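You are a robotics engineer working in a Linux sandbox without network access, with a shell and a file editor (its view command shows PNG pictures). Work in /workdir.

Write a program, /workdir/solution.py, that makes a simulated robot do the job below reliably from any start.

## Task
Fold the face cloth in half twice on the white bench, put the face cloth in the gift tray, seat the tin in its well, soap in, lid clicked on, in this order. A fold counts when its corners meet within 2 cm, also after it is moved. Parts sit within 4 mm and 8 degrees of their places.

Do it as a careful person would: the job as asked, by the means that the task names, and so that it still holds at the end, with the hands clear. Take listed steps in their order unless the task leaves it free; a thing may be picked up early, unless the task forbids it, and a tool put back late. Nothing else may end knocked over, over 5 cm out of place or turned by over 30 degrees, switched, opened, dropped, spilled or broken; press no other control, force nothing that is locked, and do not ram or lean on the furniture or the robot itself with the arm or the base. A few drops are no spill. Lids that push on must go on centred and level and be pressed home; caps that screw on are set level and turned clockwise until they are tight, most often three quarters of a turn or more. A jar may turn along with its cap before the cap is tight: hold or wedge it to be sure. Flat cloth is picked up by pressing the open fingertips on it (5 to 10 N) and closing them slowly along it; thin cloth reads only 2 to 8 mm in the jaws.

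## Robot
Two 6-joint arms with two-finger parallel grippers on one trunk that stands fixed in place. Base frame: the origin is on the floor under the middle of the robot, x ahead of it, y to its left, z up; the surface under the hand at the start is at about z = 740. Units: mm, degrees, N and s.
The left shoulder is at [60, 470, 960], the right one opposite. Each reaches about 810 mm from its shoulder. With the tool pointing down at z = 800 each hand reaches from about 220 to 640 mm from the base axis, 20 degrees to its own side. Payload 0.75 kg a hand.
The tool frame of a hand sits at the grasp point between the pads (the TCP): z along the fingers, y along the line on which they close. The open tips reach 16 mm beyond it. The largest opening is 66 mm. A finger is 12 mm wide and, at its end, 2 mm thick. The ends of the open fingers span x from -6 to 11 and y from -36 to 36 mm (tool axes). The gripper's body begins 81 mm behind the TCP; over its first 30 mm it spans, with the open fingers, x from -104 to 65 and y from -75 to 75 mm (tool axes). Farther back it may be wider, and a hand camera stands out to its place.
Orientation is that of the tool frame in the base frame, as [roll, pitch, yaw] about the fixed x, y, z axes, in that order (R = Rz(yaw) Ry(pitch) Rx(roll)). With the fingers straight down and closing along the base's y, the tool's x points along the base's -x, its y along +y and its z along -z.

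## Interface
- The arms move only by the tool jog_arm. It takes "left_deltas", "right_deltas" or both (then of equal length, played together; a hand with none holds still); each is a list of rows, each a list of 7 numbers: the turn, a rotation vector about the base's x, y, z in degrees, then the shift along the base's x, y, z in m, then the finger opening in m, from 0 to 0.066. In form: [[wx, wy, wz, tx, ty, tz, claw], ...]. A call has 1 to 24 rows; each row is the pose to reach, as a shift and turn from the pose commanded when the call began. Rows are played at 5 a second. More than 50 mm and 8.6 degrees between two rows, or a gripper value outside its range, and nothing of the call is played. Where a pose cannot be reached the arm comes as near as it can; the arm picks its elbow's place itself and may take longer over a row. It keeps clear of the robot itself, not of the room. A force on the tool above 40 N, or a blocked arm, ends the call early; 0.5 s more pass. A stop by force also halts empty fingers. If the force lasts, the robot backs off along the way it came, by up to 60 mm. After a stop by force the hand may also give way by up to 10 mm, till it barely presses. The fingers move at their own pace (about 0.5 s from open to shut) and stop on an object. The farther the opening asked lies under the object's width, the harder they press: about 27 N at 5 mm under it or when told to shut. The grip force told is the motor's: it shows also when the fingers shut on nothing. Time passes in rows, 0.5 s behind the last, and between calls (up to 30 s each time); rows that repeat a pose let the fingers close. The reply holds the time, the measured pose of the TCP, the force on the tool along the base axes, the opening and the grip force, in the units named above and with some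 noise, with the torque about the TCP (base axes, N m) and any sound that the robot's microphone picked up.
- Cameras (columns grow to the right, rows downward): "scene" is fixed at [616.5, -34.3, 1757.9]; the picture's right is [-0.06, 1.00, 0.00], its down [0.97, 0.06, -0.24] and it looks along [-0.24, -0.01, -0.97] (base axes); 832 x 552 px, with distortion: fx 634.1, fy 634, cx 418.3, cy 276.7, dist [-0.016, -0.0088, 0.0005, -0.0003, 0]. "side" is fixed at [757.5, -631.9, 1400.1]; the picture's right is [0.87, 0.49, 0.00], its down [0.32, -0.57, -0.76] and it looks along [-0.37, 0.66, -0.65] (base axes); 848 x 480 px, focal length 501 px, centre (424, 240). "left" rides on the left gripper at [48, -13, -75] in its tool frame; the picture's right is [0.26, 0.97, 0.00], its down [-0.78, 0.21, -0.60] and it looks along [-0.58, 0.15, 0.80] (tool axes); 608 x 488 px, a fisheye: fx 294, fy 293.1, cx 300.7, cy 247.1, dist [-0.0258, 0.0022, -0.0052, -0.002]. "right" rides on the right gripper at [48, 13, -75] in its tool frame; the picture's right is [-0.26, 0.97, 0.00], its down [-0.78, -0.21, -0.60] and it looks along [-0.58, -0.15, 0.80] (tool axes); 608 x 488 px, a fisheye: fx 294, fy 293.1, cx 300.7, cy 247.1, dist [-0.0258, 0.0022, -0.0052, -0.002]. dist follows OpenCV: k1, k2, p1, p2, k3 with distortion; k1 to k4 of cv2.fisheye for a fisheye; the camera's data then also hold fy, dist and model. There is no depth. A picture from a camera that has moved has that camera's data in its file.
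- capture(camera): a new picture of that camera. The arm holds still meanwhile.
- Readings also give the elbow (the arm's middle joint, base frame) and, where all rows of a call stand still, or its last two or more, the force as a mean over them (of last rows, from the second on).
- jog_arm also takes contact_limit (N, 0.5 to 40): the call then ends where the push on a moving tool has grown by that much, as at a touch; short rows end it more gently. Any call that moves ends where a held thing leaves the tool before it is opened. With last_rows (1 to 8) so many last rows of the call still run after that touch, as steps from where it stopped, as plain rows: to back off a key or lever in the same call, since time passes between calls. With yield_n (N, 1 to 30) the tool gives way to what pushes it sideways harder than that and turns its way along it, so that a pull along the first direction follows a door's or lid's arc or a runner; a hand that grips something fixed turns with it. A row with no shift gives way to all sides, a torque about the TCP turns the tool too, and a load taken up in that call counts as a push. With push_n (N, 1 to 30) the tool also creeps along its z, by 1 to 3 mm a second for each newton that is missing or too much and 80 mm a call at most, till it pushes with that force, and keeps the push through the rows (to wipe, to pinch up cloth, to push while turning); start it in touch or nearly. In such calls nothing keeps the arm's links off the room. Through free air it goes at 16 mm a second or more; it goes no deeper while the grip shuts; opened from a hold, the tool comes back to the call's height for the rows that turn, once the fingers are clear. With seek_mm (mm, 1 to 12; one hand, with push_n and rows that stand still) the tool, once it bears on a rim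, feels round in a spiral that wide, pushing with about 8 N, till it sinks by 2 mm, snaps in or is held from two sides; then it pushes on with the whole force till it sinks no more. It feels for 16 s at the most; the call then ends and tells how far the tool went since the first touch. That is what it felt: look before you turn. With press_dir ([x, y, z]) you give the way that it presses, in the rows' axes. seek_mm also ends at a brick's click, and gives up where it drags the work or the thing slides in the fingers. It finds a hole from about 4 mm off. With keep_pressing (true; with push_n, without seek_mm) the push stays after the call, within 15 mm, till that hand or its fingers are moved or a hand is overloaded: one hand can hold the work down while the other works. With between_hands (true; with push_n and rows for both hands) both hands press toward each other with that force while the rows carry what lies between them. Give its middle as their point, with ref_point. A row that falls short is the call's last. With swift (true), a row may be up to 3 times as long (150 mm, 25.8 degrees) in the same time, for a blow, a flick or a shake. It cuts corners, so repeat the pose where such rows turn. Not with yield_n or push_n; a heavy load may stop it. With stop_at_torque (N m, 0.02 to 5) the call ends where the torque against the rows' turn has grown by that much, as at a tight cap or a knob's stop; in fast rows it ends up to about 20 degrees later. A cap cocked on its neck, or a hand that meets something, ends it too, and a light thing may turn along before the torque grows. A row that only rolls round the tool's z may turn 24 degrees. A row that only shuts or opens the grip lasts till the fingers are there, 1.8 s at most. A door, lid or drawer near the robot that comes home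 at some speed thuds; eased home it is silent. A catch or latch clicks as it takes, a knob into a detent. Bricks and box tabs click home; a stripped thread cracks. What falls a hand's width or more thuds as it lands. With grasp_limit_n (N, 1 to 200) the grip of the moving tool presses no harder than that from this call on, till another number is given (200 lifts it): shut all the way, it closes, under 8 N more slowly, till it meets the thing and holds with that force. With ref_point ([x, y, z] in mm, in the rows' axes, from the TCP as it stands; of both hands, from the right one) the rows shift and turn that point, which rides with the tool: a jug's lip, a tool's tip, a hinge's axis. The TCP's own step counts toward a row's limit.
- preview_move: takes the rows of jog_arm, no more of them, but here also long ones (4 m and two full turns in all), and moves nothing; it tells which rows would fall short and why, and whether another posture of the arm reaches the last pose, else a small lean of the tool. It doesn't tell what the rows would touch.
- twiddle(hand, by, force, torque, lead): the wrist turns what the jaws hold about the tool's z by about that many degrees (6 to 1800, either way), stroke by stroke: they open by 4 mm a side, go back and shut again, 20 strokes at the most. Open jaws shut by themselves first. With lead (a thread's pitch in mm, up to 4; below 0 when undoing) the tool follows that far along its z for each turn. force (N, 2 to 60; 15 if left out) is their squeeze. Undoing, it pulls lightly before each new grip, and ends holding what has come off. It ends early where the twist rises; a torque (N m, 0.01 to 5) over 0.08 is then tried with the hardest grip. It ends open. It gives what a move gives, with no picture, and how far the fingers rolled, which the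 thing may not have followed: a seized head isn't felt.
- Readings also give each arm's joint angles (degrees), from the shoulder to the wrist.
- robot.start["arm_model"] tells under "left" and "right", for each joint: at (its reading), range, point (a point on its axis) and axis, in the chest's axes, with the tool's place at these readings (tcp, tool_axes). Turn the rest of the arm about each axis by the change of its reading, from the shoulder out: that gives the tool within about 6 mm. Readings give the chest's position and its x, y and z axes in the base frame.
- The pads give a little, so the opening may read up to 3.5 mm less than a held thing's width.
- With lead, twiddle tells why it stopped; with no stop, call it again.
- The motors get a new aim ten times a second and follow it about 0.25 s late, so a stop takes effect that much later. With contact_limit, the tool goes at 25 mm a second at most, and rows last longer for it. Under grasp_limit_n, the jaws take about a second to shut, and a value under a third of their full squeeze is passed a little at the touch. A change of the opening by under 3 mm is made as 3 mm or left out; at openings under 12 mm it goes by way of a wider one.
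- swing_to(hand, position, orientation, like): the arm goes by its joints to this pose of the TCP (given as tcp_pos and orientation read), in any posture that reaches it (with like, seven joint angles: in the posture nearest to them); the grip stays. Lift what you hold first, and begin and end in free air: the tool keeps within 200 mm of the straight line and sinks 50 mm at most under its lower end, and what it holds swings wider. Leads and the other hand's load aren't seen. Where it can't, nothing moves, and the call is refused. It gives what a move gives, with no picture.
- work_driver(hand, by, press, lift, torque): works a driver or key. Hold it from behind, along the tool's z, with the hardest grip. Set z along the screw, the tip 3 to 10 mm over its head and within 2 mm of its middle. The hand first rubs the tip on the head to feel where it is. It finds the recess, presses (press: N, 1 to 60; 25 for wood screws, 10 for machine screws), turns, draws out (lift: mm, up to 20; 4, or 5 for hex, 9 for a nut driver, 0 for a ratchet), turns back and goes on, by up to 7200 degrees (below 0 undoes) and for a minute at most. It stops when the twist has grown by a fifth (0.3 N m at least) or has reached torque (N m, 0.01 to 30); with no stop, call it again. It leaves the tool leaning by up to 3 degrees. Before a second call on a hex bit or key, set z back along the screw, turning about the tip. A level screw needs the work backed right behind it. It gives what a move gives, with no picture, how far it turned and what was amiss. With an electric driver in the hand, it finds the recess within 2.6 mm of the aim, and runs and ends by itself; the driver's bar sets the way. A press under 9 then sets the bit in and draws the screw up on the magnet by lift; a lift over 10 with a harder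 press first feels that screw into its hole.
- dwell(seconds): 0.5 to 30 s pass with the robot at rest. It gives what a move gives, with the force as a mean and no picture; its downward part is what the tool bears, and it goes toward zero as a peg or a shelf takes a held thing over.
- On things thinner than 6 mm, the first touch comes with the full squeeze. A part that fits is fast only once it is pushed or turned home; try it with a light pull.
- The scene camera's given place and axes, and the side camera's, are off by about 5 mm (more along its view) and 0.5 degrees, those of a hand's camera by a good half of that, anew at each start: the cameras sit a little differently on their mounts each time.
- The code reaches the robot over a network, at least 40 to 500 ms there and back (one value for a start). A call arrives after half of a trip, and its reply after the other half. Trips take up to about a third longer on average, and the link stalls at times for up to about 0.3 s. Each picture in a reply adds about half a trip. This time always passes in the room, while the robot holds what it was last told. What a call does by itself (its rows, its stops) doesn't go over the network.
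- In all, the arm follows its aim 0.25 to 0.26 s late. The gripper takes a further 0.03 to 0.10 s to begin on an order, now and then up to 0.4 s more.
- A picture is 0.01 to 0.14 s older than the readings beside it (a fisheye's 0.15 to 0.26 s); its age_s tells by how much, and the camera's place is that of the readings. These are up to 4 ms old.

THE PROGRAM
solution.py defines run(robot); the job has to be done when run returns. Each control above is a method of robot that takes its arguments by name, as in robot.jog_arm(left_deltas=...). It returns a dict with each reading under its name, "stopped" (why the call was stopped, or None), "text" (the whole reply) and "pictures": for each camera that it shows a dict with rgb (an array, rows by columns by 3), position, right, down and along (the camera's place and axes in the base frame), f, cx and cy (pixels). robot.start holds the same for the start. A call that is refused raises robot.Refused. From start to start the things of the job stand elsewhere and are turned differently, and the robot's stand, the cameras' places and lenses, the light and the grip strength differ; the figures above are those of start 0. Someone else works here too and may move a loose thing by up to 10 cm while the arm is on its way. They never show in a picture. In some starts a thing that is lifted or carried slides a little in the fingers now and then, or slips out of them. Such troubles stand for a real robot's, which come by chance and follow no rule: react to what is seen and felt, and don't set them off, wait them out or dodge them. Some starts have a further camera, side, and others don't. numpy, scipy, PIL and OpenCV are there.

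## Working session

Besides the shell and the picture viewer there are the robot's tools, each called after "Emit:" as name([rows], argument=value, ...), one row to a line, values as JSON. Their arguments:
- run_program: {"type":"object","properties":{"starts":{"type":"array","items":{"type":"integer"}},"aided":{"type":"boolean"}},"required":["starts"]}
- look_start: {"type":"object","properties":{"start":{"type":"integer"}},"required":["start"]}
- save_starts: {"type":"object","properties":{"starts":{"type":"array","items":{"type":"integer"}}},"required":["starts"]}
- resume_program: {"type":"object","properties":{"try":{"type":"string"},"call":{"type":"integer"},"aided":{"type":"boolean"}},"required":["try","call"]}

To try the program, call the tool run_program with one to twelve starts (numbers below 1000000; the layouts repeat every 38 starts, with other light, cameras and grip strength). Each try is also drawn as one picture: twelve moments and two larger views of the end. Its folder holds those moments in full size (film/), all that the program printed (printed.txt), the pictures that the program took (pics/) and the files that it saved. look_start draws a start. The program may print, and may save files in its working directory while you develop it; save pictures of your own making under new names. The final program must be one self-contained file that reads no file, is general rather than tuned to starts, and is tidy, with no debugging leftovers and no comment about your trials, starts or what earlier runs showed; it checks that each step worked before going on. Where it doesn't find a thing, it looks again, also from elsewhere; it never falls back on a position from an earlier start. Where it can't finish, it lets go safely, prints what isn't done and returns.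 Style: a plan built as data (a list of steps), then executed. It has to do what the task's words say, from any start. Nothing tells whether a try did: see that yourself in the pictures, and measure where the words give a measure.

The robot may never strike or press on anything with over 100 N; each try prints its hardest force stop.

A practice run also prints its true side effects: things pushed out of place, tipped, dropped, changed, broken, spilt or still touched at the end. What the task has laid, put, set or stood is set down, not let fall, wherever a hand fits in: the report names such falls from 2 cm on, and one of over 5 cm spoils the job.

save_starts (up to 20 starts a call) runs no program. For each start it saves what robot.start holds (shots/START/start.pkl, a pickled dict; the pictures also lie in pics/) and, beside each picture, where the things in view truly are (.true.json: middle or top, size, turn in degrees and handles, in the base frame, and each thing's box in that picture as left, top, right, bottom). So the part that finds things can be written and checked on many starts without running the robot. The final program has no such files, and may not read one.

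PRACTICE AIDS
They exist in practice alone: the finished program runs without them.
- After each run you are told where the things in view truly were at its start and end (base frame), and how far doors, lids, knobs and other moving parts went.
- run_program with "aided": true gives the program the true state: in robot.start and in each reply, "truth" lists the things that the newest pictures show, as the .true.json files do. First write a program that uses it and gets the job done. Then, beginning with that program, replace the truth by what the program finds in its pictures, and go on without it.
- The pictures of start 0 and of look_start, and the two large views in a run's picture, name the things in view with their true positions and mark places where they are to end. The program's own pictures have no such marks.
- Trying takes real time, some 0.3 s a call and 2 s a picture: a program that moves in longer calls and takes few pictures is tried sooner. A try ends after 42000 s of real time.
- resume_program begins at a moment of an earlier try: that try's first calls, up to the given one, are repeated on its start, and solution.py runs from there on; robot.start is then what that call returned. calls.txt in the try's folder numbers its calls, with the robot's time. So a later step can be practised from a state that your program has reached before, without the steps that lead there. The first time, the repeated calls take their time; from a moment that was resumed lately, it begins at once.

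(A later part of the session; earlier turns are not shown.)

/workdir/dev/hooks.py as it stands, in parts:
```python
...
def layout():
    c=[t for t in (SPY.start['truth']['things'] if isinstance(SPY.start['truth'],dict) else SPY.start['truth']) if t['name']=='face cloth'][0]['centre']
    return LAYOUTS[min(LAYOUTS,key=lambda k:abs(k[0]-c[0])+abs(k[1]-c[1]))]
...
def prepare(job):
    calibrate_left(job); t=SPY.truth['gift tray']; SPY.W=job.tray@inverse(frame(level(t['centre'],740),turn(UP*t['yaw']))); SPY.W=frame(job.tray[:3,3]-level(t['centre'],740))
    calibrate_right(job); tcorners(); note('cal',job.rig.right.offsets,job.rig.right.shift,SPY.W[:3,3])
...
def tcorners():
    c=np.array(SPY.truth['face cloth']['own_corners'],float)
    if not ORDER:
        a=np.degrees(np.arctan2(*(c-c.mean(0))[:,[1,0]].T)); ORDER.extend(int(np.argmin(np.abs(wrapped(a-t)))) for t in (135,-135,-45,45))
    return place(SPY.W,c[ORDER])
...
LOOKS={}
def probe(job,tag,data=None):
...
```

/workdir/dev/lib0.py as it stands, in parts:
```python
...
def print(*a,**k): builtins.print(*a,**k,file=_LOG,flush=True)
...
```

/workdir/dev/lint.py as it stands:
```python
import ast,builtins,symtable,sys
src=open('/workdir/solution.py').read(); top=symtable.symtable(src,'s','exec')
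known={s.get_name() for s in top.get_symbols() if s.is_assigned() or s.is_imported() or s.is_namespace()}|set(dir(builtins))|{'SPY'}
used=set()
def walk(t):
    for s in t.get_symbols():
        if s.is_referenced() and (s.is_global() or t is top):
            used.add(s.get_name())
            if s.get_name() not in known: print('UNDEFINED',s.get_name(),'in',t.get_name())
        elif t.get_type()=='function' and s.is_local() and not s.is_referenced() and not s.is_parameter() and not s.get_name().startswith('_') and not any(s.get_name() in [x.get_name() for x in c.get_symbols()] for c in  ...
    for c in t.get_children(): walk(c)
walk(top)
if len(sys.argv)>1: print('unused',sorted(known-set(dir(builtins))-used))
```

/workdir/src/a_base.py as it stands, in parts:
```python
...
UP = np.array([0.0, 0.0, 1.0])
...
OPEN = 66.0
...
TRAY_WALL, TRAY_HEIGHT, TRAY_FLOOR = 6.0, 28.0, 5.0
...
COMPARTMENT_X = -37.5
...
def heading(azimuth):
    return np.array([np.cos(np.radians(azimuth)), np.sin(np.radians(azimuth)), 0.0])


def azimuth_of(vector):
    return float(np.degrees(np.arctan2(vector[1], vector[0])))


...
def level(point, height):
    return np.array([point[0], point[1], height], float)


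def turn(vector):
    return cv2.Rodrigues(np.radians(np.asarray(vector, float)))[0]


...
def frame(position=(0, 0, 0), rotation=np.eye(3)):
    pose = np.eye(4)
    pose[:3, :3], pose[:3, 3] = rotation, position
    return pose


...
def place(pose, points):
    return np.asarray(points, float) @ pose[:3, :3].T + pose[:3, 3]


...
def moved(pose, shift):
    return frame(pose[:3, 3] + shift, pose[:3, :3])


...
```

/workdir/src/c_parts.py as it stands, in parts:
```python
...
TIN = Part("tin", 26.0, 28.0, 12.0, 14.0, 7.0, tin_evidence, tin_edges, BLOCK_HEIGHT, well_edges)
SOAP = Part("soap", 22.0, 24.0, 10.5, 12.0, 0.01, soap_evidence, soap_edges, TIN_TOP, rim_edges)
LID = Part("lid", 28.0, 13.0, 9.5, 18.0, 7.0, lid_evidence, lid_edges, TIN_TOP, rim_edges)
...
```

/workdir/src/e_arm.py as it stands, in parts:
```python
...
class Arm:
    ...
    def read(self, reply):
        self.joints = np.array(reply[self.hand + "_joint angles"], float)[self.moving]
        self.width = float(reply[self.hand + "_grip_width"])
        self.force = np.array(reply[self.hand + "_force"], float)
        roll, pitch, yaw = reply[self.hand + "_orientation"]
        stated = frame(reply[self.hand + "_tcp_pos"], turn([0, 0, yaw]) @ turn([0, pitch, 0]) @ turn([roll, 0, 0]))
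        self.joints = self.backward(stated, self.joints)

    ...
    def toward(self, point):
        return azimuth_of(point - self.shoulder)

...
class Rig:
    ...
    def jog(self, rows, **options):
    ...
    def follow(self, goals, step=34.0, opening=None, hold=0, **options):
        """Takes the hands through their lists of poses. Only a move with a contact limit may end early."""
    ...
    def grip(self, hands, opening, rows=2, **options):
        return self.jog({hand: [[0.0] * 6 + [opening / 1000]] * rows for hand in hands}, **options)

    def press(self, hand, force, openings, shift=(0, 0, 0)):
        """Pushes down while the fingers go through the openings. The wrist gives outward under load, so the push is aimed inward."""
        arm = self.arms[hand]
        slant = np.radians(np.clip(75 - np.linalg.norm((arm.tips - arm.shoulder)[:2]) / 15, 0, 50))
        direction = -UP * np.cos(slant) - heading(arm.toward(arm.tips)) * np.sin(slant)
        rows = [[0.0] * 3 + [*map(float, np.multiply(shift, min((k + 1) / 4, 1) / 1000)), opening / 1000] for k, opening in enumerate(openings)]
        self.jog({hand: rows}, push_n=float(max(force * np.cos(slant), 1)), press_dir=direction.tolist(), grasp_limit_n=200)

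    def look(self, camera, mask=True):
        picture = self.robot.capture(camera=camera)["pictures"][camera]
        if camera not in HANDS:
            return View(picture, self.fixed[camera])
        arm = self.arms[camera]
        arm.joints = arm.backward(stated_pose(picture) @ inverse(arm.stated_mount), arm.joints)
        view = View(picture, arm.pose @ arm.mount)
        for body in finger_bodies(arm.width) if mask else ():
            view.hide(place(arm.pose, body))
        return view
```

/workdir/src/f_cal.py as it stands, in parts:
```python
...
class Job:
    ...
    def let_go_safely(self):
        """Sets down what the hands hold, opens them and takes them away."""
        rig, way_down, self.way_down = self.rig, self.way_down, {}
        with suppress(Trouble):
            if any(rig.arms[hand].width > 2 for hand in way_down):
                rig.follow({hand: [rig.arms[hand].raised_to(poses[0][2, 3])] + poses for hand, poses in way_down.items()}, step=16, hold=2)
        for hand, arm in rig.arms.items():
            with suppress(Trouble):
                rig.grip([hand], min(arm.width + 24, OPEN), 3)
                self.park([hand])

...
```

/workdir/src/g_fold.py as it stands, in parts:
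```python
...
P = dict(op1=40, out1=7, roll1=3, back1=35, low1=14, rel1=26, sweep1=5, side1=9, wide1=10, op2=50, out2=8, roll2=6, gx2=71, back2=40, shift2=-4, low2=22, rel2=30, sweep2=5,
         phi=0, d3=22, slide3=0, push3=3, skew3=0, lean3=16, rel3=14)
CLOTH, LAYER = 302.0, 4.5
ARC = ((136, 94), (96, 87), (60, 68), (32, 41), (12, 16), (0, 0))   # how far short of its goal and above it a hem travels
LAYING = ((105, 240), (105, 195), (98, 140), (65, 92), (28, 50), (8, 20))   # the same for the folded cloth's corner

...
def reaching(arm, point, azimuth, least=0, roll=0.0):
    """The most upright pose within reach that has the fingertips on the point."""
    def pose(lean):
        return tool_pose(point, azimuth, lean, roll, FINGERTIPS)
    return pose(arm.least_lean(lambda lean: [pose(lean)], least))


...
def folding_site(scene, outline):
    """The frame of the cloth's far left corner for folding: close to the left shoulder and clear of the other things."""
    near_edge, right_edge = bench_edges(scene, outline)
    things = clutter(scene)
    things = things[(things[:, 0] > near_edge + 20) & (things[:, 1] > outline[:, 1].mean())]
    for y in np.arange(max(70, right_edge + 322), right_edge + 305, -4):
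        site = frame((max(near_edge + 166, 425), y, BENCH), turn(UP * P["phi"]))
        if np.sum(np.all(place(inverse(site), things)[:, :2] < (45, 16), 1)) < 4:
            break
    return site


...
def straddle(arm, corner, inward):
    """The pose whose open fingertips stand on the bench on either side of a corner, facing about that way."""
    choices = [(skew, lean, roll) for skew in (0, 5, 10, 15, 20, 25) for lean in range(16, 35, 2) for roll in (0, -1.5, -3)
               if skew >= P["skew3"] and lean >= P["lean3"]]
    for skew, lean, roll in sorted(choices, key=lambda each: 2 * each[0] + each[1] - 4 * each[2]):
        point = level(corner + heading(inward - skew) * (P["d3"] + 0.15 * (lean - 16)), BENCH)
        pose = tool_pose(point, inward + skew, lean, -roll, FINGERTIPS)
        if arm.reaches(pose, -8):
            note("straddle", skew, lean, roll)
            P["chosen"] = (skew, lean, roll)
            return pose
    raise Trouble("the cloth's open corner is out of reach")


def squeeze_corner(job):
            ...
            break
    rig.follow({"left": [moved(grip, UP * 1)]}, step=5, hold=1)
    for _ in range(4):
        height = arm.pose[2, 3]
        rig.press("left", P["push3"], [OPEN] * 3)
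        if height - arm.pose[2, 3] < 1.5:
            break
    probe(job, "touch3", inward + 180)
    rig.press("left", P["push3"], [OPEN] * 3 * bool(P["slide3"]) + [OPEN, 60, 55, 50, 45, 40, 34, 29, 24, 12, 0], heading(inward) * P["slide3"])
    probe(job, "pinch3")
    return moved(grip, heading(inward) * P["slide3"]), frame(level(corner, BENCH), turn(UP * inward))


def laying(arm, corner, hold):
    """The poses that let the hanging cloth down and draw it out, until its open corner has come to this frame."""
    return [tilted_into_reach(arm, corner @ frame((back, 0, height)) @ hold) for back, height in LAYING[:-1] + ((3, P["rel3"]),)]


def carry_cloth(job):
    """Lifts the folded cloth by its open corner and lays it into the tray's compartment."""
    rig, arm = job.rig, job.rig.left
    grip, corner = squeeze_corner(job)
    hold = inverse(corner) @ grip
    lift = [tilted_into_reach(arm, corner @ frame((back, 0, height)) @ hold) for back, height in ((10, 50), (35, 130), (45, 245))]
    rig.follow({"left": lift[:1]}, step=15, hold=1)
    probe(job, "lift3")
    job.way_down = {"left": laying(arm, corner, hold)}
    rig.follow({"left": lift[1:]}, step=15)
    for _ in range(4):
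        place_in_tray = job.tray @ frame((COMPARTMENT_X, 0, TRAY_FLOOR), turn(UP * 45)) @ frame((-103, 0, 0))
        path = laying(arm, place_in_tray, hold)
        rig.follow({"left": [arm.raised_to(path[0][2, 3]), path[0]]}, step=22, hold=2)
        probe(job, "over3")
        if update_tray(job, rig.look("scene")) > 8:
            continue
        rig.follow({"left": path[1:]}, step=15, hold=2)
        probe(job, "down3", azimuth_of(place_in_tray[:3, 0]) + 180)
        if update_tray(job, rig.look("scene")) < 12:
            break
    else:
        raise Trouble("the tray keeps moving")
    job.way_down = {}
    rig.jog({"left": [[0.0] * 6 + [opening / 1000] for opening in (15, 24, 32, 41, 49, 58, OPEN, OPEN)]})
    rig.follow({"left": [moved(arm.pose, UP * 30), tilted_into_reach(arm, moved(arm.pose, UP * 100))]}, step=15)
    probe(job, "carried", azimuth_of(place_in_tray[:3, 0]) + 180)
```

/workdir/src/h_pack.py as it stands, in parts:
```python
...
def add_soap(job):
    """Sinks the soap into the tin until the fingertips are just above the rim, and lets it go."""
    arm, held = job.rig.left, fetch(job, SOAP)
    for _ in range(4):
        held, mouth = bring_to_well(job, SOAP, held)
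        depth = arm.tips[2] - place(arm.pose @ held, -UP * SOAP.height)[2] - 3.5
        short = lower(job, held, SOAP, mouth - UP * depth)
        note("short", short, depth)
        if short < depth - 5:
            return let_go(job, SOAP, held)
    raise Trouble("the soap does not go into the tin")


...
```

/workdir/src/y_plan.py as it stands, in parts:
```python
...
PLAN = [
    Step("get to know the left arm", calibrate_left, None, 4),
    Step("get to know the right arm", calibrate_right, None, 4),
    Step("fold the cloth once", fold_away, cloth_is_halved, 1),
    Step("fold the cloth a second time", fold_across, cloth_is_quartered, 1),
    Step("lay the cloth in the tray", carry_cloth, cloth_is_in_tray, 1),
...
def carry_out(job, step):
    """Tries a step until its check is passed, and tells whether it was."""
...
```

```bash
cd /workdir; for s in 45 40; do grep -n -B4 -A0 "held thing" runs/027_start$s/out.txt | cut -c1-200; grep -E "## (spot|gripped) soap" runs/027_start$s/out.txt | cut -c1-130; done; echo; for r in runs/027_* runs/026_*; do echo $r $(grep -B1 -A1 "## gripped soap" $r/out.txt | sed -E 's/.*tips-top (\[[^]]*\]).*/\1/; s/.* (w[0-9.]+).*/\1/' | head -3) $(grep "## held soap" $r/out.txt | head -1| sed -E 's/.*tilt ([0-9]+) in.*tips-top (\[[^]]*\]).*/tilt \1 \2/'); done
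```

```text
110-78 jog_arm t 123.0 {'push_n': 2.4634407072856397, 'press_dir': [-0.3516178771160176, 0.44953601982981095, -0.8211469024285466], 'grasp_limit_n': 200} l n3 [432.6  -5.5 754.3] F[10.5 -9.   5.1] w66
111-79 jog_arm t 124.2 {'push_n': 2.4632253437228266, 'press_dir': [-0.35151537520430026, 0.44974725927104925, -0.8210751145742755], 'grasp_limit_n': 200} l n3 [432.5  -5.3 754.5] F[10.4 -8.9  5.9] w6
112-80 capture left
113-## touch3 [[446.0, 10.0, 749.0], [441.0, 13.0, 752.0], [442.0, -0.0, 764.0], [443.0, 3.0, 743.0]] {'left': array([431. ,  -5. , 741.7]), 'right': array([ 339.5, -477.2,  967.8])} 48.98803707254154
114:81 jog_arm t 126.7 {'push_n': 2.462823615101188, 'press_dir': [-0.351484550455489, 0.4500157204685979, -0.8209412050337292], 'grasp_limit_n': 200} l n11 [428.8  -2.2 753.7] F[ 9.6 -9.3  2.7] w43.4
--
180-128 jog_arm t 203.5  l n5 [356.8 181.8 773. ] F[ 1.2 -2.4  2.7] w65.6 
181-129 jog_arm t 206.1 {'grasp_limit_n': 12.0} l n2 [356.6 182.1 772.6] F[ 0.  -0.8  4.1] w41.9 
182-## gripped soap true [356.  179.8 758. ] tilt 0 in tray [  39.  -201.4   30. ] tips-top [  0.6   2.4 -11.1] fit-true [2.2 2.3 0.5] tilt 0.0 sup 1.00 seen 1.00
183-130 jog_arm t 207.3  l n3 [357.3 180.7 810.2] F[-0.2 -0.5 -4.5] w42.8 
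184:131 jog_arm t 208.5  l n19 [358.7 182.4 810.9] F[-0.9  1.8  0.2] w24.0 stopped in row 1 (left hand): the held thing left the tool; the commanded pose is now the measured one
--
198-## hover soap true [359.  181.8 758. ] tilt 0 in tray [  36.5 -198.7   30. ] tips-top [-2.   2.7 10. ] fit-true [-0.4  3.2  0.4] tilt 0.0 sup 0.95 seen 1.00
199-143 jog_arm t 231.1  l n5 [357.7 182.9 773.7] F[-5.6  2.3  3.1] w65.8 
200-144 jog_arm t 233.8 {'grasp_limit_n': 12.0} l n2 [359.4 181.1 774.2] F[-1.6  1.   1.2] w41.8 
201-## gripped soap true [360.  181.8 758. ] tilt 0 in tray [  36.4 -197.7   30. ] tips-top [-0.5 -0.8 -9.5] fit-true [-1.4  3.2  0.4] tilt 0.0 sup 1.00 seen 1.00
202:145 jog_arm t 236.0  l n3 [362.1 181.2 813.7] F[ 1.1 -0.5  0.8] w22.3 stopped in row 3 (left hand): the held thing left the tool; the commanded pose is now the measured one
## spot soap true [358.  178.8 758. ] tilt 0 in tray [  39.7 -199.2   30. ] tips-top [-2.6  6.4 77.3] fit-true [0.1 2.6 0.6] tilt 
## gripped soap true [356.  179.8 758. ] tilt 0 in tray [  39.  -201.4   30. ] tips-top [  0.6   2.4 -11.1] fit-true [2.2 2.3 0.5]
## spot soap true [359.  181.8 758. ] tilt 0 in tray [  36.5 -198.7   30. ] tips-top [-3.7  4.5 66.3] fit-true [-0.2  2.6  0.9] ti
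## gripped soap true [360.  181.8 758. ] tilt 0 in tray [  36.4 -197.7   30. ] tips-top [-0.5 -0.8 -9.5] fit-true [-1.4  3.2  0.4]
## spot soap true [374.  172.8 758. ] tilt 0 in tray [  43.1 -182.5   30. ] tips-top [-1.8  6.7 67.4] fit-true [0.1 2.1 0.6] tilt 
## gripped soap true [374.  171.8 758. ] tilt 0 in tray [  44.1 -182.4   30. ] tips-top [ -1.6   2.7 -11.1] fit-true [-1.2  3.1  0
496-327 capture scene
497-328 jog_arm t 584.4  l n9 [538.6 199.3 823.8] F[-7.5  3.9  1.4] w41.4 
498-329 capture left
499-## held soap true [542.8 197.6 804. ] tilt 1 in tray [114.9  -3.   76. ] tips-top [-4.6  2.7 -7.3] fit-true [-0.9  1.   0.2] tilt 0.6 sup 0.98 seen 0.78
500:330 jog_arm t 587.5  l n7 [420.3 229.9 819.2] F[ 0.7  0.2 -0.2] w11.6 stopped in row 6 (left hand): the held thing left the tool; the commanded pose is now the measured one
## spot soap true [366.8 301.6 758. ] tilt 0 in tray [  29.9 -188.9   30. ] tips-top [-1.1 -1.8 74. ] fit-true [-1.6  0.4  1.4] ti
## spot soap true [374.8 272.6 758. ] tilt 0 in tray [  57.9 -177.9   30. ] tips-top [ 2.4 -0.9 69.9] fit-true [ 1.  -0.1  1.4] ti
## gripped soap true [373.8 272.6 758. ] tilt 0 in tray [  58.  -178.9   30. ] tips-top [-0.5  2.2 -9.8] fit-true [1.6 1.  1.3] ti
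## spot soap true [375.8 273.6 758. ] tilt 0 in tray [  56.8 -177.    30. ] tips-top [ 0.4  1.8 74.8] fit-true [0.3 1.2 1.9] tilt 
## gripped soap true [374.8 273.6 758. ] tilt 0 in tray [  56.9 -178.    30. ] tips-top [-0.3  1.8 -8.9] fit-true [1.4 1.5 1.1] ti
## spot soap true [373.8 274.6 758. ] tilt 0 in tray [  56.  -179.1   30. ] tips-top [ 2.6  0.5 75. ] fit-true [0.9 0.7 1.7] tilt 
## gripped soap true [372.8 274.6 758. ] tilt 0 in tray [  56.1 -180.1   30. ] tips-top [-0.7  3.6 -9.5] fit-true [1.4 1.2 0.9] ti
## spot soap true [480.8 214.6 767. ] tilt 0 in tray [104.5 -66.4  39. ] tips-top [ 1.5  8.2 56.5] fit-true [-0.4  1.3  0.5] tilt 
## gripped soap true [476.8 217.6 767. ] tilt 0 in tray [102.  -70.7  39. ] tips-top [ -1.6  -0.1 -12.1] fit-true [ 2.  -2.5  0.9]

runs/027_start38 w41.9 [ -1.1 1. -10. ] w41.9 tilt 2 [-1.3 0.3 -9.8]
runs/027_start39 w42.0 [ -1.7 1. -10.3] w42.0 tilt 1 [ -2.7 -0.9 -10.3]
runs/027_start40 w42.0 [-0.5 2.2 -9.8] w42.0 tilt 2 [-2.2 1.2 -9.3]
runs/027_start41 w42.0 [ 0.1 2.3 -10.1] w17.0 tilt 2 [-3.5 3. -6.9]
runs/027_start42 w42.1 [ -3.2 -1. -10.6] w42.1 tilt 2 [ -2.3 1.5 -10.5]
runs/027_start43 w41.9 [-0.2 -1.2 -8.4] w41.9 tilt 2 [ 0.6 -1.7 -8.5]
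runs/027_start44 w41.7 [ 0. -0.1 -9.3] w41.7 tilt 2 [-0.9 0.3 -6.1]
runs/027_start45 w41.9 [ 0.6 2.4 -11.1] w42.8 tilt 3 [-3.5 3.2 -8.1]
runs/027_start46 w42.0 [-0.6 0.6 -8.3] w42.0 tilt 2 [ 1.4 -0.8 -7.7]
runs/027_start47 w42.1 [-1. 0.2 -9.5] w42.1 tilt 2 [-0.3 0.2 -9.2]
runs/027_start48 w41.7 [-0.2 -0.3 -9.7] w41.7 tilt 2 [ 0.5 0.5 -9.5]
runs/027_start49 w41.8 [-2.8 -1.9 -8.4] w41.8 tilt 2 [ 0.4 -0.5 -7.8]
runs/026_start0 w42.1 [ -0.2 0.2 -12.6] w42.1 tilt 2 [ -0.3 0.2 -12.4]
runs/026_start1 w42.2 [ -1.8 0.7 -11.1] w42.2 tilt 2 [ -1.9 -2.4 -11.7]
runs/026_start14 w42.0 [ -0.3 -3. -10.6] w42.0 tilt 2 [ 1.4 -0.5 -9.8]
runs/026_start17 w42.3 [ -1. 2. -11.4] w42.3 tilt 2 [ -1.8 -1.4 -11.2]
runs/026_start2 w42.2 [ -1. 1.2 -11.8] w42.2 tilt 2 [ -2.6 0.7 -12.2]
runs/026_start21 w42.1 [ 0. -1. -10.8] w42.1 tilt 2 [ 0.8 -0.4 -11.9]
runs/026_start31 w42.1 [ -1.2 -2.1 -11.5] w42.1 tilt 3 [ 0.4 -0.2 -11.3]
runs/026_start37 w42.8 [ -1.2 0.6 -13.6] w42.8 tilt 3 [ -0.1 -1.1 -13. ]
runs/026_start5 w42.2 [ -1. 0.8 -11.6] w42.2 tilt 2 [ 0.7 0.4 -11.6]
runs/026_start7 w41.9 [ 0.2 -0.3 -10.4] w41.9 tilt 3 [ 1. -1. -10.3]
runs/026_start8 w42.2 [ -0.4 -0. -12. ] w42.2 tilt 2 [ 0.9 -0.6 -11.5]
runs/026_start9 w42.1 [ -1. 0.1 -11.6] w42.1 tilt 2 [ -0.7 0.8 -11.5]
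```

```bash
cd /workdir; for r in runs/027_*; do for p in tin lid; do echo -n "${r: -2} $p: "; grep -E "## (gripped|held) $p" $r/out.txt | head -4 | sed -E 's/## (.).*tilt ([0-9]+) in.*tips-top \[ *([^]]*)\].*/\1 t\2 \3;/' | tr -s ' ' | tr '\n' ' '; done; echo; done; grep -E "short|miss" runs/027_start43/out.txt | tail -22 | cut -c1-120; sed -n '114p' runs/027_start45/out.txt | cut -c190-400
```

```text
38 tin: g t0 -1.7 -2.2 -12.6; h t2 1.7 -2.5 -10.3; h t1 2.5 -2.2 -10.4; 38 lid: g t11 -1.7 -2. -8.4; h t3 0.7 -1.6 -8.7; h t1 1.5 -2. -8.9; 
39 tin: g t0 0.3 1.5 -12.9; h t2 -2. -1.7 -12.5; h t1 -2.7 -1.6 -12.7; h t0 -2.3 -1.9 -13.1; 39 lid: g t11 -4.5 3.5 -9.3; h t1 -3.8 -0.1 -10. ; h t0 -3.8 0.1 -10.2; 
40 tin: g t0 -0.1 1.8 -11.8; h t1 -1.4 -0. -10.7; h t0 -1.4 0.3 -10.9; h t2 -1.4 0.6 -6.4; 40 lid: g t0 -1.7 -2.3 -9. ; h t1 0.4 -0.8 -8.5; h t1 0.9 -0.2 -8.9; h t1 0.7 0.1 -9. ; 
41 tin: g t10 0.4 2.7 -10.4; h t3 -1.3 1.5 -11.4; h t0 -0.9 1.7 -11.4; h t0 -1.2 1.5 -11.9; 41 lid: g t0 -0.6 3.4 -11. ; h t1 -0.9 1.6 -9.5; h t1 -1.4 1.1 -9.8; h t1 -1.8 1.6 -10.4; 
42 tin: g t0 -1.5 -0.5 -12. ; h t2 -0.5 0.1 -11.6; h t0 -0. -0.2 -11.6; h t0 0.1 0.4 -11.4; 42 lid: g t11 -2. -2.1 -9.4; h t2 1. 0.2 -8.2; h t0 1.1 -0.1 -8.2; 
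43 tin: g t0 0.2 -0.1 -11.4; h t2 -0.3 -0.7 -11.8; h t0 0.4 -0.7 -11.5; 43 lid: g t0 -0.9 -0.5 -10. ; h t2 -0.5 -1. -9.3; h t0 -0.8 -1.1 -9.2; h t0 -0.7 -1.4 -8.7; 
44 tin: g t0 -0.5 -0.4 -12.9; h t2 0.4 -0.1 -11.6; h t4 0.8 -0.7 -11.9; h t0 0.3 -1. -12.1; 44 lid: g t10 -0.6 -0.1 -8.6; h t2 -0.8 0.6 -8.8; h t3 -0.9 -0.2 -9.4; h t1 -1. 0.9 -8.6; 
45 tin: g t0 -0.6 1.6 -12.6; h t2 -2.7 2.1 -13.4; h t0 -2.5 2.3 -13.5; 45 lid: g t7 -1. 4. -11.1; h t1 -1.4 2. -10.4; h t0 -2.1 1.1 -10.1; 
46 tin: g t11 0.6 1.8 -12.2; h t2 -0.3 0.2 -11.8; h t0 -0.3 0.6 -11.5; 46 lid: g t0 -0.2 1.2 -9.3; h t2 0.9 -0.2 -7.4; h t0 0.1 -0.7 -7.4; h t3 1.4 -0.5 -8.6; 
47 tin: g t13 -0.9 1. -12. ; h t4 -0.4 0.2 -11.7; h t0 -0.8 0.6 -11.1; 47 lid: g t9 -2. 0.8 -8. ; h t2 -0. 0.3 -7.4; h t0 -0.2 -0. -6.6; h t0 0. -0.2 -7.3; 
48 tin: g t0 -1.4 -2.9 -12.9; h t2 1.3 -0.5 -12.7; h t5 1.9 -0.4 -12.9; h t1 1.3 -0.3 -13. ; 48 lid: g t0 0.8 -1.8 -8.5; h t2 0.9 0.4 -8.1; h t0 0.5 -0.1 -8.3; h t1 0.9 -0. -8.6; 
49 tin: g t0 -2.9 -0.9 -12.8; h t2 -0.3 -0.2 -11.9; h t1 -0.6 -0.2 -11.2; 49 lid: g t0 -2.4 -0.9 -9. ; h t2 -1.5 0.8 -8.6; h t0 -0.7 0.4 -9.1; 
miss [0.3 0.7 5.8] 0.1816080020487827 tray 0.8431372549019608 [ 0.2  0.4 -0.1]
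short 4.105889462606569
miss [-0.9 -0.2  4.4] 0.29833965864807405 tray 0.68 [0.  0.9 0.1]
short 1.416055479788497 11.999392623145582
miss [ 0.7 -0.2  5. ] 0.172412360311985 tray 0.7383177570093458 [-0.1  1.1  0.2]
short 8.078299298348384
miss [-0.6  0.5  5.2] 0.41242525774710215 tray 0.7169811320754716 [3.  0.5 0.1]
short 6.472421199580253
miss [-0.2  0.2  4.9] 0.4766765490626339 tray 0.7523809523809524 [ 0.4 -0.1 -0. ]
short 5.700346351089706
miss [0.2 0.2 4.8] 0.1119105610107008 tray 0.7264150943396226 [ 0.5 -0.3 -0.3]
short 4.751703089385046
miss [-1.5 -0.2  5. ] 0.11146392339071941 tray 0.7476635514018691 [ 0.7 -0.1 -0.1]
miss [-0.2  0.1  5.5] 0.11173802186419612 tray 0.75 [0.8 0.1 0.8]
short 5.899199170709267
miss [-0.4  0.2  4.6] 0.4831982983852326 tray 0.7547169811320755 [ 0.6 -0.3  0.3]
short -0.7538526200524984
] w43.4 stopped in row 5 (left hand): the held thing left the tool; the commanded pose is now the measured one
```

```bash
cd /workdir
python3 - <<'E'
def sub(f,a,b,n=1):
    s=open(f).read(); assert s.count(a)>=1,(f,a); open(f,'w').write(s.replace(a,b) if n==0 else s.replace(a,b,n))
sub('src/c_parts.py','24.0, 10.5, 12.0,','24.0, 13.5, 20.0,')
sub('src/h_pack.py','-UP * SOAP.height)[2] - 3.5','-UP * SOAP.height)[2] - 3')
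sub('src/h_pack.py','if short < depth - 5:','if short < depth - 4:')
sub('src/f_cal.py','''        with suppress(Trouble):
            if any(''','''        with suppress(Trouble):
            for hand in way_down:
                rig.grip([hand], 0)
            if any(''')
s=open('src/e_arm.py').read()
a=s.index('    def press(self'); b=s.index('    def look(self')
s=s[:a]+'''    def press(self, hand, force, openings):
        """Pushes down while the fingers go through the openings. The wrist gives outward under load, so the push is aimed inward."""
        arm = self.arms[hand]
        slant = np.radians(np.clip(75 - np.linalg.norm((arm.tips - arm.shoulder)[:2]) / 15, 0, 50))
        direction = -UP * np.cos(slant) - heading(arm.toward(arm.tips)) * np.sin(slant)
        for _ in range(4):
            reply = self.jog({hand: [[0.0] * 6 + [opening / 1000] for opening in openings]}, grasp_limit_n=200,
                             push_n=float(max(force * np.cos(slant), 1)), press_dir=direction.tolist())
            if "left the tool" not in str(reply["stopped"]):
                break
            openings = openings[int(np.argmin(np.abs(np.subtract(openings, arm.width)))):]

'''+s[b:]
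open('src/e_arm.py','w').write(s)
f='src/g_fold.py'
sub(f,'d3=22, slide3=0, push3=3, skew3=0, lean3=16, rel3=14','d3=25, push3=3, skew3=0, lean3=0, lay=0')
sub(f,'''LAYING = ((105, 240), (105, 195), (98, 140), (65, 92), (28, 50), (8, 20))   # the same for the folded cloth's corner''',
'''LAYING = [((110, 200), (100, 140), (65, 92), (28, 50), (8, 20), (0, 4)), ((115, 200), (112, 125), (88, 80), (64, 52), (40, 30), (18, 16), (0, 6))]   # the same for the folded cloth's corner''')
sub(f,'near_edge + 166','near_edge + 148')
sub(f,'for lean in range(16, 35, 2)','for lean in range(0, 35, 2)')
sub(f,'(P["d3"] + 0.15 * (lean - 16))','(P["d3"] + 0.25 * lean)')
sub(f,'key=lambda each: 2 * each[0] + each[1] - 4 * each[2]','key=lambda each: 1.5 * each[0] + each[1] - 3 * each[2]')
sub(f,'''[OPEN] * 3 * bool(P["slide3"]) + [OPEN, 60, 55, 50, 45, 40, 34, 29, 24, 12, 0], heading(inward) * P["slide3"])''','''[OPEN, 60, 55, 50, 45, 40, 34, 29, 24, 12, 0])''')
sub(f,'return moved(grip, heading(inward) * P["slide3"]), frame(','return grip, frame(')
sub(f,'''LAYING[:-1] + ((3, P["rel3"]),)]''','''LAYING[P["lay"]]]''')
sub(f,'((10, 50), (35, 130), (45, 245))','((10, 50), (15, 200))')
sub(f,'''    rig.jog({"left": [[0.0] * 6 + [opening / 1000] for opening in (15, 24, 32, 41, 49, 58, OPEN, OPEN)]})
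''','''    rig.press("left", 3, [15, 24, 32, 41, 49, 58, OPEN, OPEN])
    probe(job, "open3")
''')
sub(f,'frame((-103, 0, 0))','frame((-106, 0, 0))')
E
cat > dev/x13.py <<'E'
LOOKS.update(touch3=['left'],lift3=['left'],carried=['left'],s1=['left'],s2=['left'],pat=['left'])
STARTS=[0,2,3,4,5,9,12,13,16,21,26,31]
def strokes(job):
    rig,arm=job.rig,job.rig.left
    C=job.tray@frame((COMPARTMENT_X,0,TRAY_FLOOR),turn(UP*45)); C=frame(level(tcorners().mean(0),745),C[:3,:3])@frame(rotation=turn(UP*-45)); az=azimuth_of(C[:3,0])+45
    at=lambda p:reaching(arm,place(C,p),az)
    for tag,k in(('s1',[1,0,2]),('s2',[0,1,2])):
        pts=[np.array(p)[k] for p in((105,24,60),(105,24,19),(30,24,17),(25,24,70))]
        rig.follow({'left':[at(pts[0])]},opening=0); rig.follow({'left':[at(p) for p in pts[1:]]},step=10,hold=1); probe(job,tag,az+180)
    rig.follow({'left':[at((20,20,40)),at((20,20,18))]},step=10); rig.press('left',4,[0]*8); rig.follow({'left':[at((20,20,70))]},step=10,hold=1); probe(job,'pat',az+180)
def experiment(job):
    n=layout(); v=STARTS.index(n)%2; P.update(lay=v,variant=v,side1=10,back2=38); prepare(job)
    for step in PLAN[2:]:
        if not carry_out(job,step): print('FAILED',step.name); return job.let_go_safely()
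        if step.action is carry_cloth: strokes(job)
E
dev/build.sh x13; rm /tmp/m_*; for g in "0 2 3" "4 5 9" "12 13 16" "21 26 31" "1 7 8" "17 37 18"; do (python3 dev/m11.py $g > "/tmp/m_$g.txt" 2>&1 &); done; sleep 25; cat /tmp/m_*.txt
```

```text
1644 solution.py
0:425,54   2:425,70   3:425,54   1:425,-14 (10, 20, -3)  7:436,10 (5, 12, -3)  8:436,42   12:425,70   13:425,70   16:426,54   17:425,-10 (10, 16, -3)  37:440,-30 (25, 24, 0) [(45, 'left', 0, 1, -2, 65, [424.0, -54.0, 763.0])] 18:488,70 (0, 0, -3)  21:425,70   26:425,70   31:425,70   4:426,70   5:474,70   9:425,70   
```

```bash
cd /workdir && ls && wc -l src/*.py solution.py
```

```text
__pycache__
dev
pics
runs
shots
solution.py
src
start0
   111 src/a_base.py
   272 src/b_view.py
   113 src/c_parts.py
    95 src/d_cloth.py
   224 src/e_arm.py
   147 src/f_cal.py
   256 src/g_fold.py
   303 src/h_pack.py
    39 src/y_plan.py
  1644 solution.py
  3204 total
```

```bash
cd /workdir && cat dev/build.sh && cat dev/x13.py && cat dev/hooks.py
```

```text
#!/bin/bash
# build.sh [experiment]  -> solution.py
cd /workdir
if [ -n "$1" ]; then cat src/[a-y]_*.py dev/hooks.py dev/$1.py > solution.py; else cat src/[a-z]_*.py > solution.py; fi
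python3 -m py_compile solution.py && python3 dev/lint.py && wc -l solution.py
LOOKS.update(touch3=['left'],lift3=['left'],carried=['left'],s1=['left'],s2=['left'],pat=['left'])
STARTS=[0,2,3,4,5,9,12,13,16,21,26,31]
def strokes(job):
    rig,arm=job.rig,job.rig.left
    C=job.tray@frame((COMPARTMENT_X,0,TRAY_FLOOR),turn(UP*45)); C=frame(level(tcorners().mean(0),745),C[:3,:3])@frame(rotation=turn(UP*-45)); az=azimuth_of(C[:3,0])+45
    at=lambda p:reaching(arm,place(C,p),az)
    for tag,k in(('s1',[1,0,2]),('s2',[0,1,2])):
        pts=[np.array(p)[k] for p in((105,24,60),(105,24,19),(30,24,17),(25,24,70))]
        rig.follow({'left':[at(pts[0])]},opening=0); rig.follow({'left':[at(p) for p in pts[1:]]},step=10,hold=1); probe(job,tag,az+180)
    rig.follow({'left':[at((20,20,40)),at((20,20,18))]},step=10); rig.press('left',4,[0]*8); rig.follow({'left':[at((20,20,70))]},step=10,hold=1); probe(job,'pat',az+180)
def experiment(job):
    n=layout(); v=STARTS.index(n)%2; P.update(lay=v,variant=v,side1=10,back2=38); prepare(job)
    for step in PLAN[2:]:
        if not carry_out(job,step): print('FAILED',step.name); return job.let_go_safely()
        if step.action is carry_cloth: strokes(job)


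# ---- dev hooks
import pickle, builtins, sys, traceback, time as _time
np.set_printoptions(precision=1, suppress=True, linewidth=200)
_OUT = open('out.txt', 'w')
def note(*a): builtins.print(*a, file=_OUT, flush=True)
class Spy:
    def __init__(s, robot):
        s.robot, s.start, s.Refused, s.log, s.truth, s.time = robot, robot.start, robot.Refused, [], {}, 0
        s.take(robot.start)
    def take(s, r):
        tr = r.get('truth')
        if isinstance(tr, dict): tr = tr['things']
        for t in tr or []:
            if 'centre' in t or t['name'] == 'white bench': s.truth[t['name']] = t
        s.time = r.get('time', s.time)
    def __getattr__(s, name):
        def call(**k):
            r = getattr(s.robot, name)(**k); s.take(r)
            s.log.append((name, k, r))
            if name == 'capture': note(len(s.log), 'capture', k['camera'])
            else:
                hs = [h for h in HANDS if h + '_deltas' in k]
                note(len(s.log), name, 't', r.get('time'), {a: b for a, b in k.items() if 'deltas' not in a} or '',
                     *['%s n%d %s F%s w%s' % (h[0], len(k[h + '_deltas']), np.array(r[h + '_tcp_pos']), np.array(r[h + '_force']), r[h + '_grip_width']) for h in hs], r['stopped'] or '')
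            return r
        return call
LAYOUTS={(528, -172): 0, (504, -229): 1, (535, -55): 2, (547, -192): 3, (502, -126): 4, (569, -114): 5, (519, -187): 6, (561, -174): 7, (515, -216): 8, (456, -69): 9, (541, -204): 10, (516, -167): 11, (496, -126): 12, (450, -85): 13, (570, -78): 14, (480, -226): 15, (510, -221): 16, (486, -248): 17, (524, -122): 18, (516, -221): 19, (559, -143): 20, (504, -21): 21, (517, -96): 22, (467, -146): 23, (525, -134): 24, (550, -177): 25, (521, -64): 26, (471, -132): 27, (498, -128): 28, (501, -223): 29, (464, -2): 30, (434, -138): 31, (486, -108): 32, (501, -93): 33, (495, -196): 34, (539, -171): 35, (533, -148): 36, (532, -252): 37}
def layout():
    c=[t for t in (SPY.start['truth']['things'] if isinstance(SPY.start['truth'],dict) else SPY.start['truth']) if t['name']=='face cloth'][0]['centre']
    return LAYOUTS[min(LAYOUTS,key=lambda k:abs(k[0]-c[0])+abs(k[1]-c[1]))]
def run(robot):
    global SPY
    SPY = Spy(robot); job = Job(SPY); SPY.job = job; SPY.extra = {}
    try: experiment(job)
    except Exception: builtins.print(traceback.format_exc().split('\n')[-2][-200:]); note(traceback.format_exc())
    finally:
        for e in SPY.log:
            for p in e[2].get('pictures', {}).values(): p.pop('rgb', None)
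        cal = {h: (a.offsets, a.shift, a.mount) for h, a in job.rig.arms.items()}
        st = {**SPY.start, "pictures": {c: {k: v for k, v in p.items() if k != "rgb"} for c, p in SPY.start["pictures"].items()}}
        pickle.dump(dict(start=st, log=SPY.log, cal=cal, fixed=job.rig.fixed, tray=job.tray, extra=SPY.extra), open('log.pkl', 'wb'))
def prepare(job):
    calibrate_left(job); t=SPY.truth['gift tray']; SPY.W=job.tray@inverse(frame(level(t['centre'],740),turn(UP*t['yaw']))); SPY.W=frame(job.tray[:3,3]-level(t['centre'],740))
    calibrate_right(job); tcorners(); note('cal',job.rig.right.offsets,job.rig.right.shift,SPY.W[:3,3])
ORDER=[]
def tcorners():
    c=np.array(SPY.truth['face cloth']['own_corners'],float)
    if not ORDER:
        a=np.degrees(np.arctan2(*(c-c.mean(0))[:,[1,0]].T)); ORDER.extend(int(np.argmin(np.abs(wrapped(a-t)))) for t in (135,-135,-45,45))
    return place(SPY.W,c[ORDER])
def I(a): return ' '.join('%d'%round(x) for x in np.ravel(a))
NAMES={'tin':'soap tin','soap':'round soap','lid':'soap tin lid'}
LOOKS={}
def probe(job,tag,data=None):
    rig=job.rig
    if tag in('spot','hover','gripped','held','well','opened','seated'):
        arm=rig.left; SPY.extra.setdefault('parts',[]).append((tag,len(SPY.log),arm.pose,arm.width,[tuple(d) if isinstance(d,Fit) else d for d in data],dict(SPY.truth)))
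        if tag=='well' or NAMES[data[0]] not in SPY.truth: return
        t=SPY.truth['gift tray']; T=SPY.W@frame(level(t['centre'],740),turn(UP*t['yaw']))
        name,f=data[:2]; t=SPY.truth[NAMES[name]]; h={'tin':28,'soap':24,'lid':13}[name]; c=place(SPY.W,t['centre'])
        note('##',tag,name,'true',c,'tilt',t['tilt'],'in tray',place(inverse(T),c+UP*h/2),'tips-top',arm.tips-c-UP*h/2,
             *(['fit-true',place(f.pose,(0,0,-h/2))-c,'tilt %.1f sup %.2f seen %.2f'%(tilt_of(f.pose),f.support,f.seen)] if f else ['nofit'])); return
    for c in LOOKS.get(tag,[]): rig.look(c)
    c=tcorners(); tips={h:a.tips for h,a in rig.arms.items()}
    SPY.extra.setdefault('probe',[]).append((tag,len(SPY.log),c,tips,{h:a.width for h,a in rig.arms.items()},data,SPY.truth['face cloth']['top_z'],dict(P)))
    note('##',tag,c.round().tolist(),tips,data)
    if tag in('fold2','carried','end'): print(tag[0]+'%d'%np.linalg.norm(c[:,None,:2]-c[:,:2],axis=2).max(),end=' ')
```

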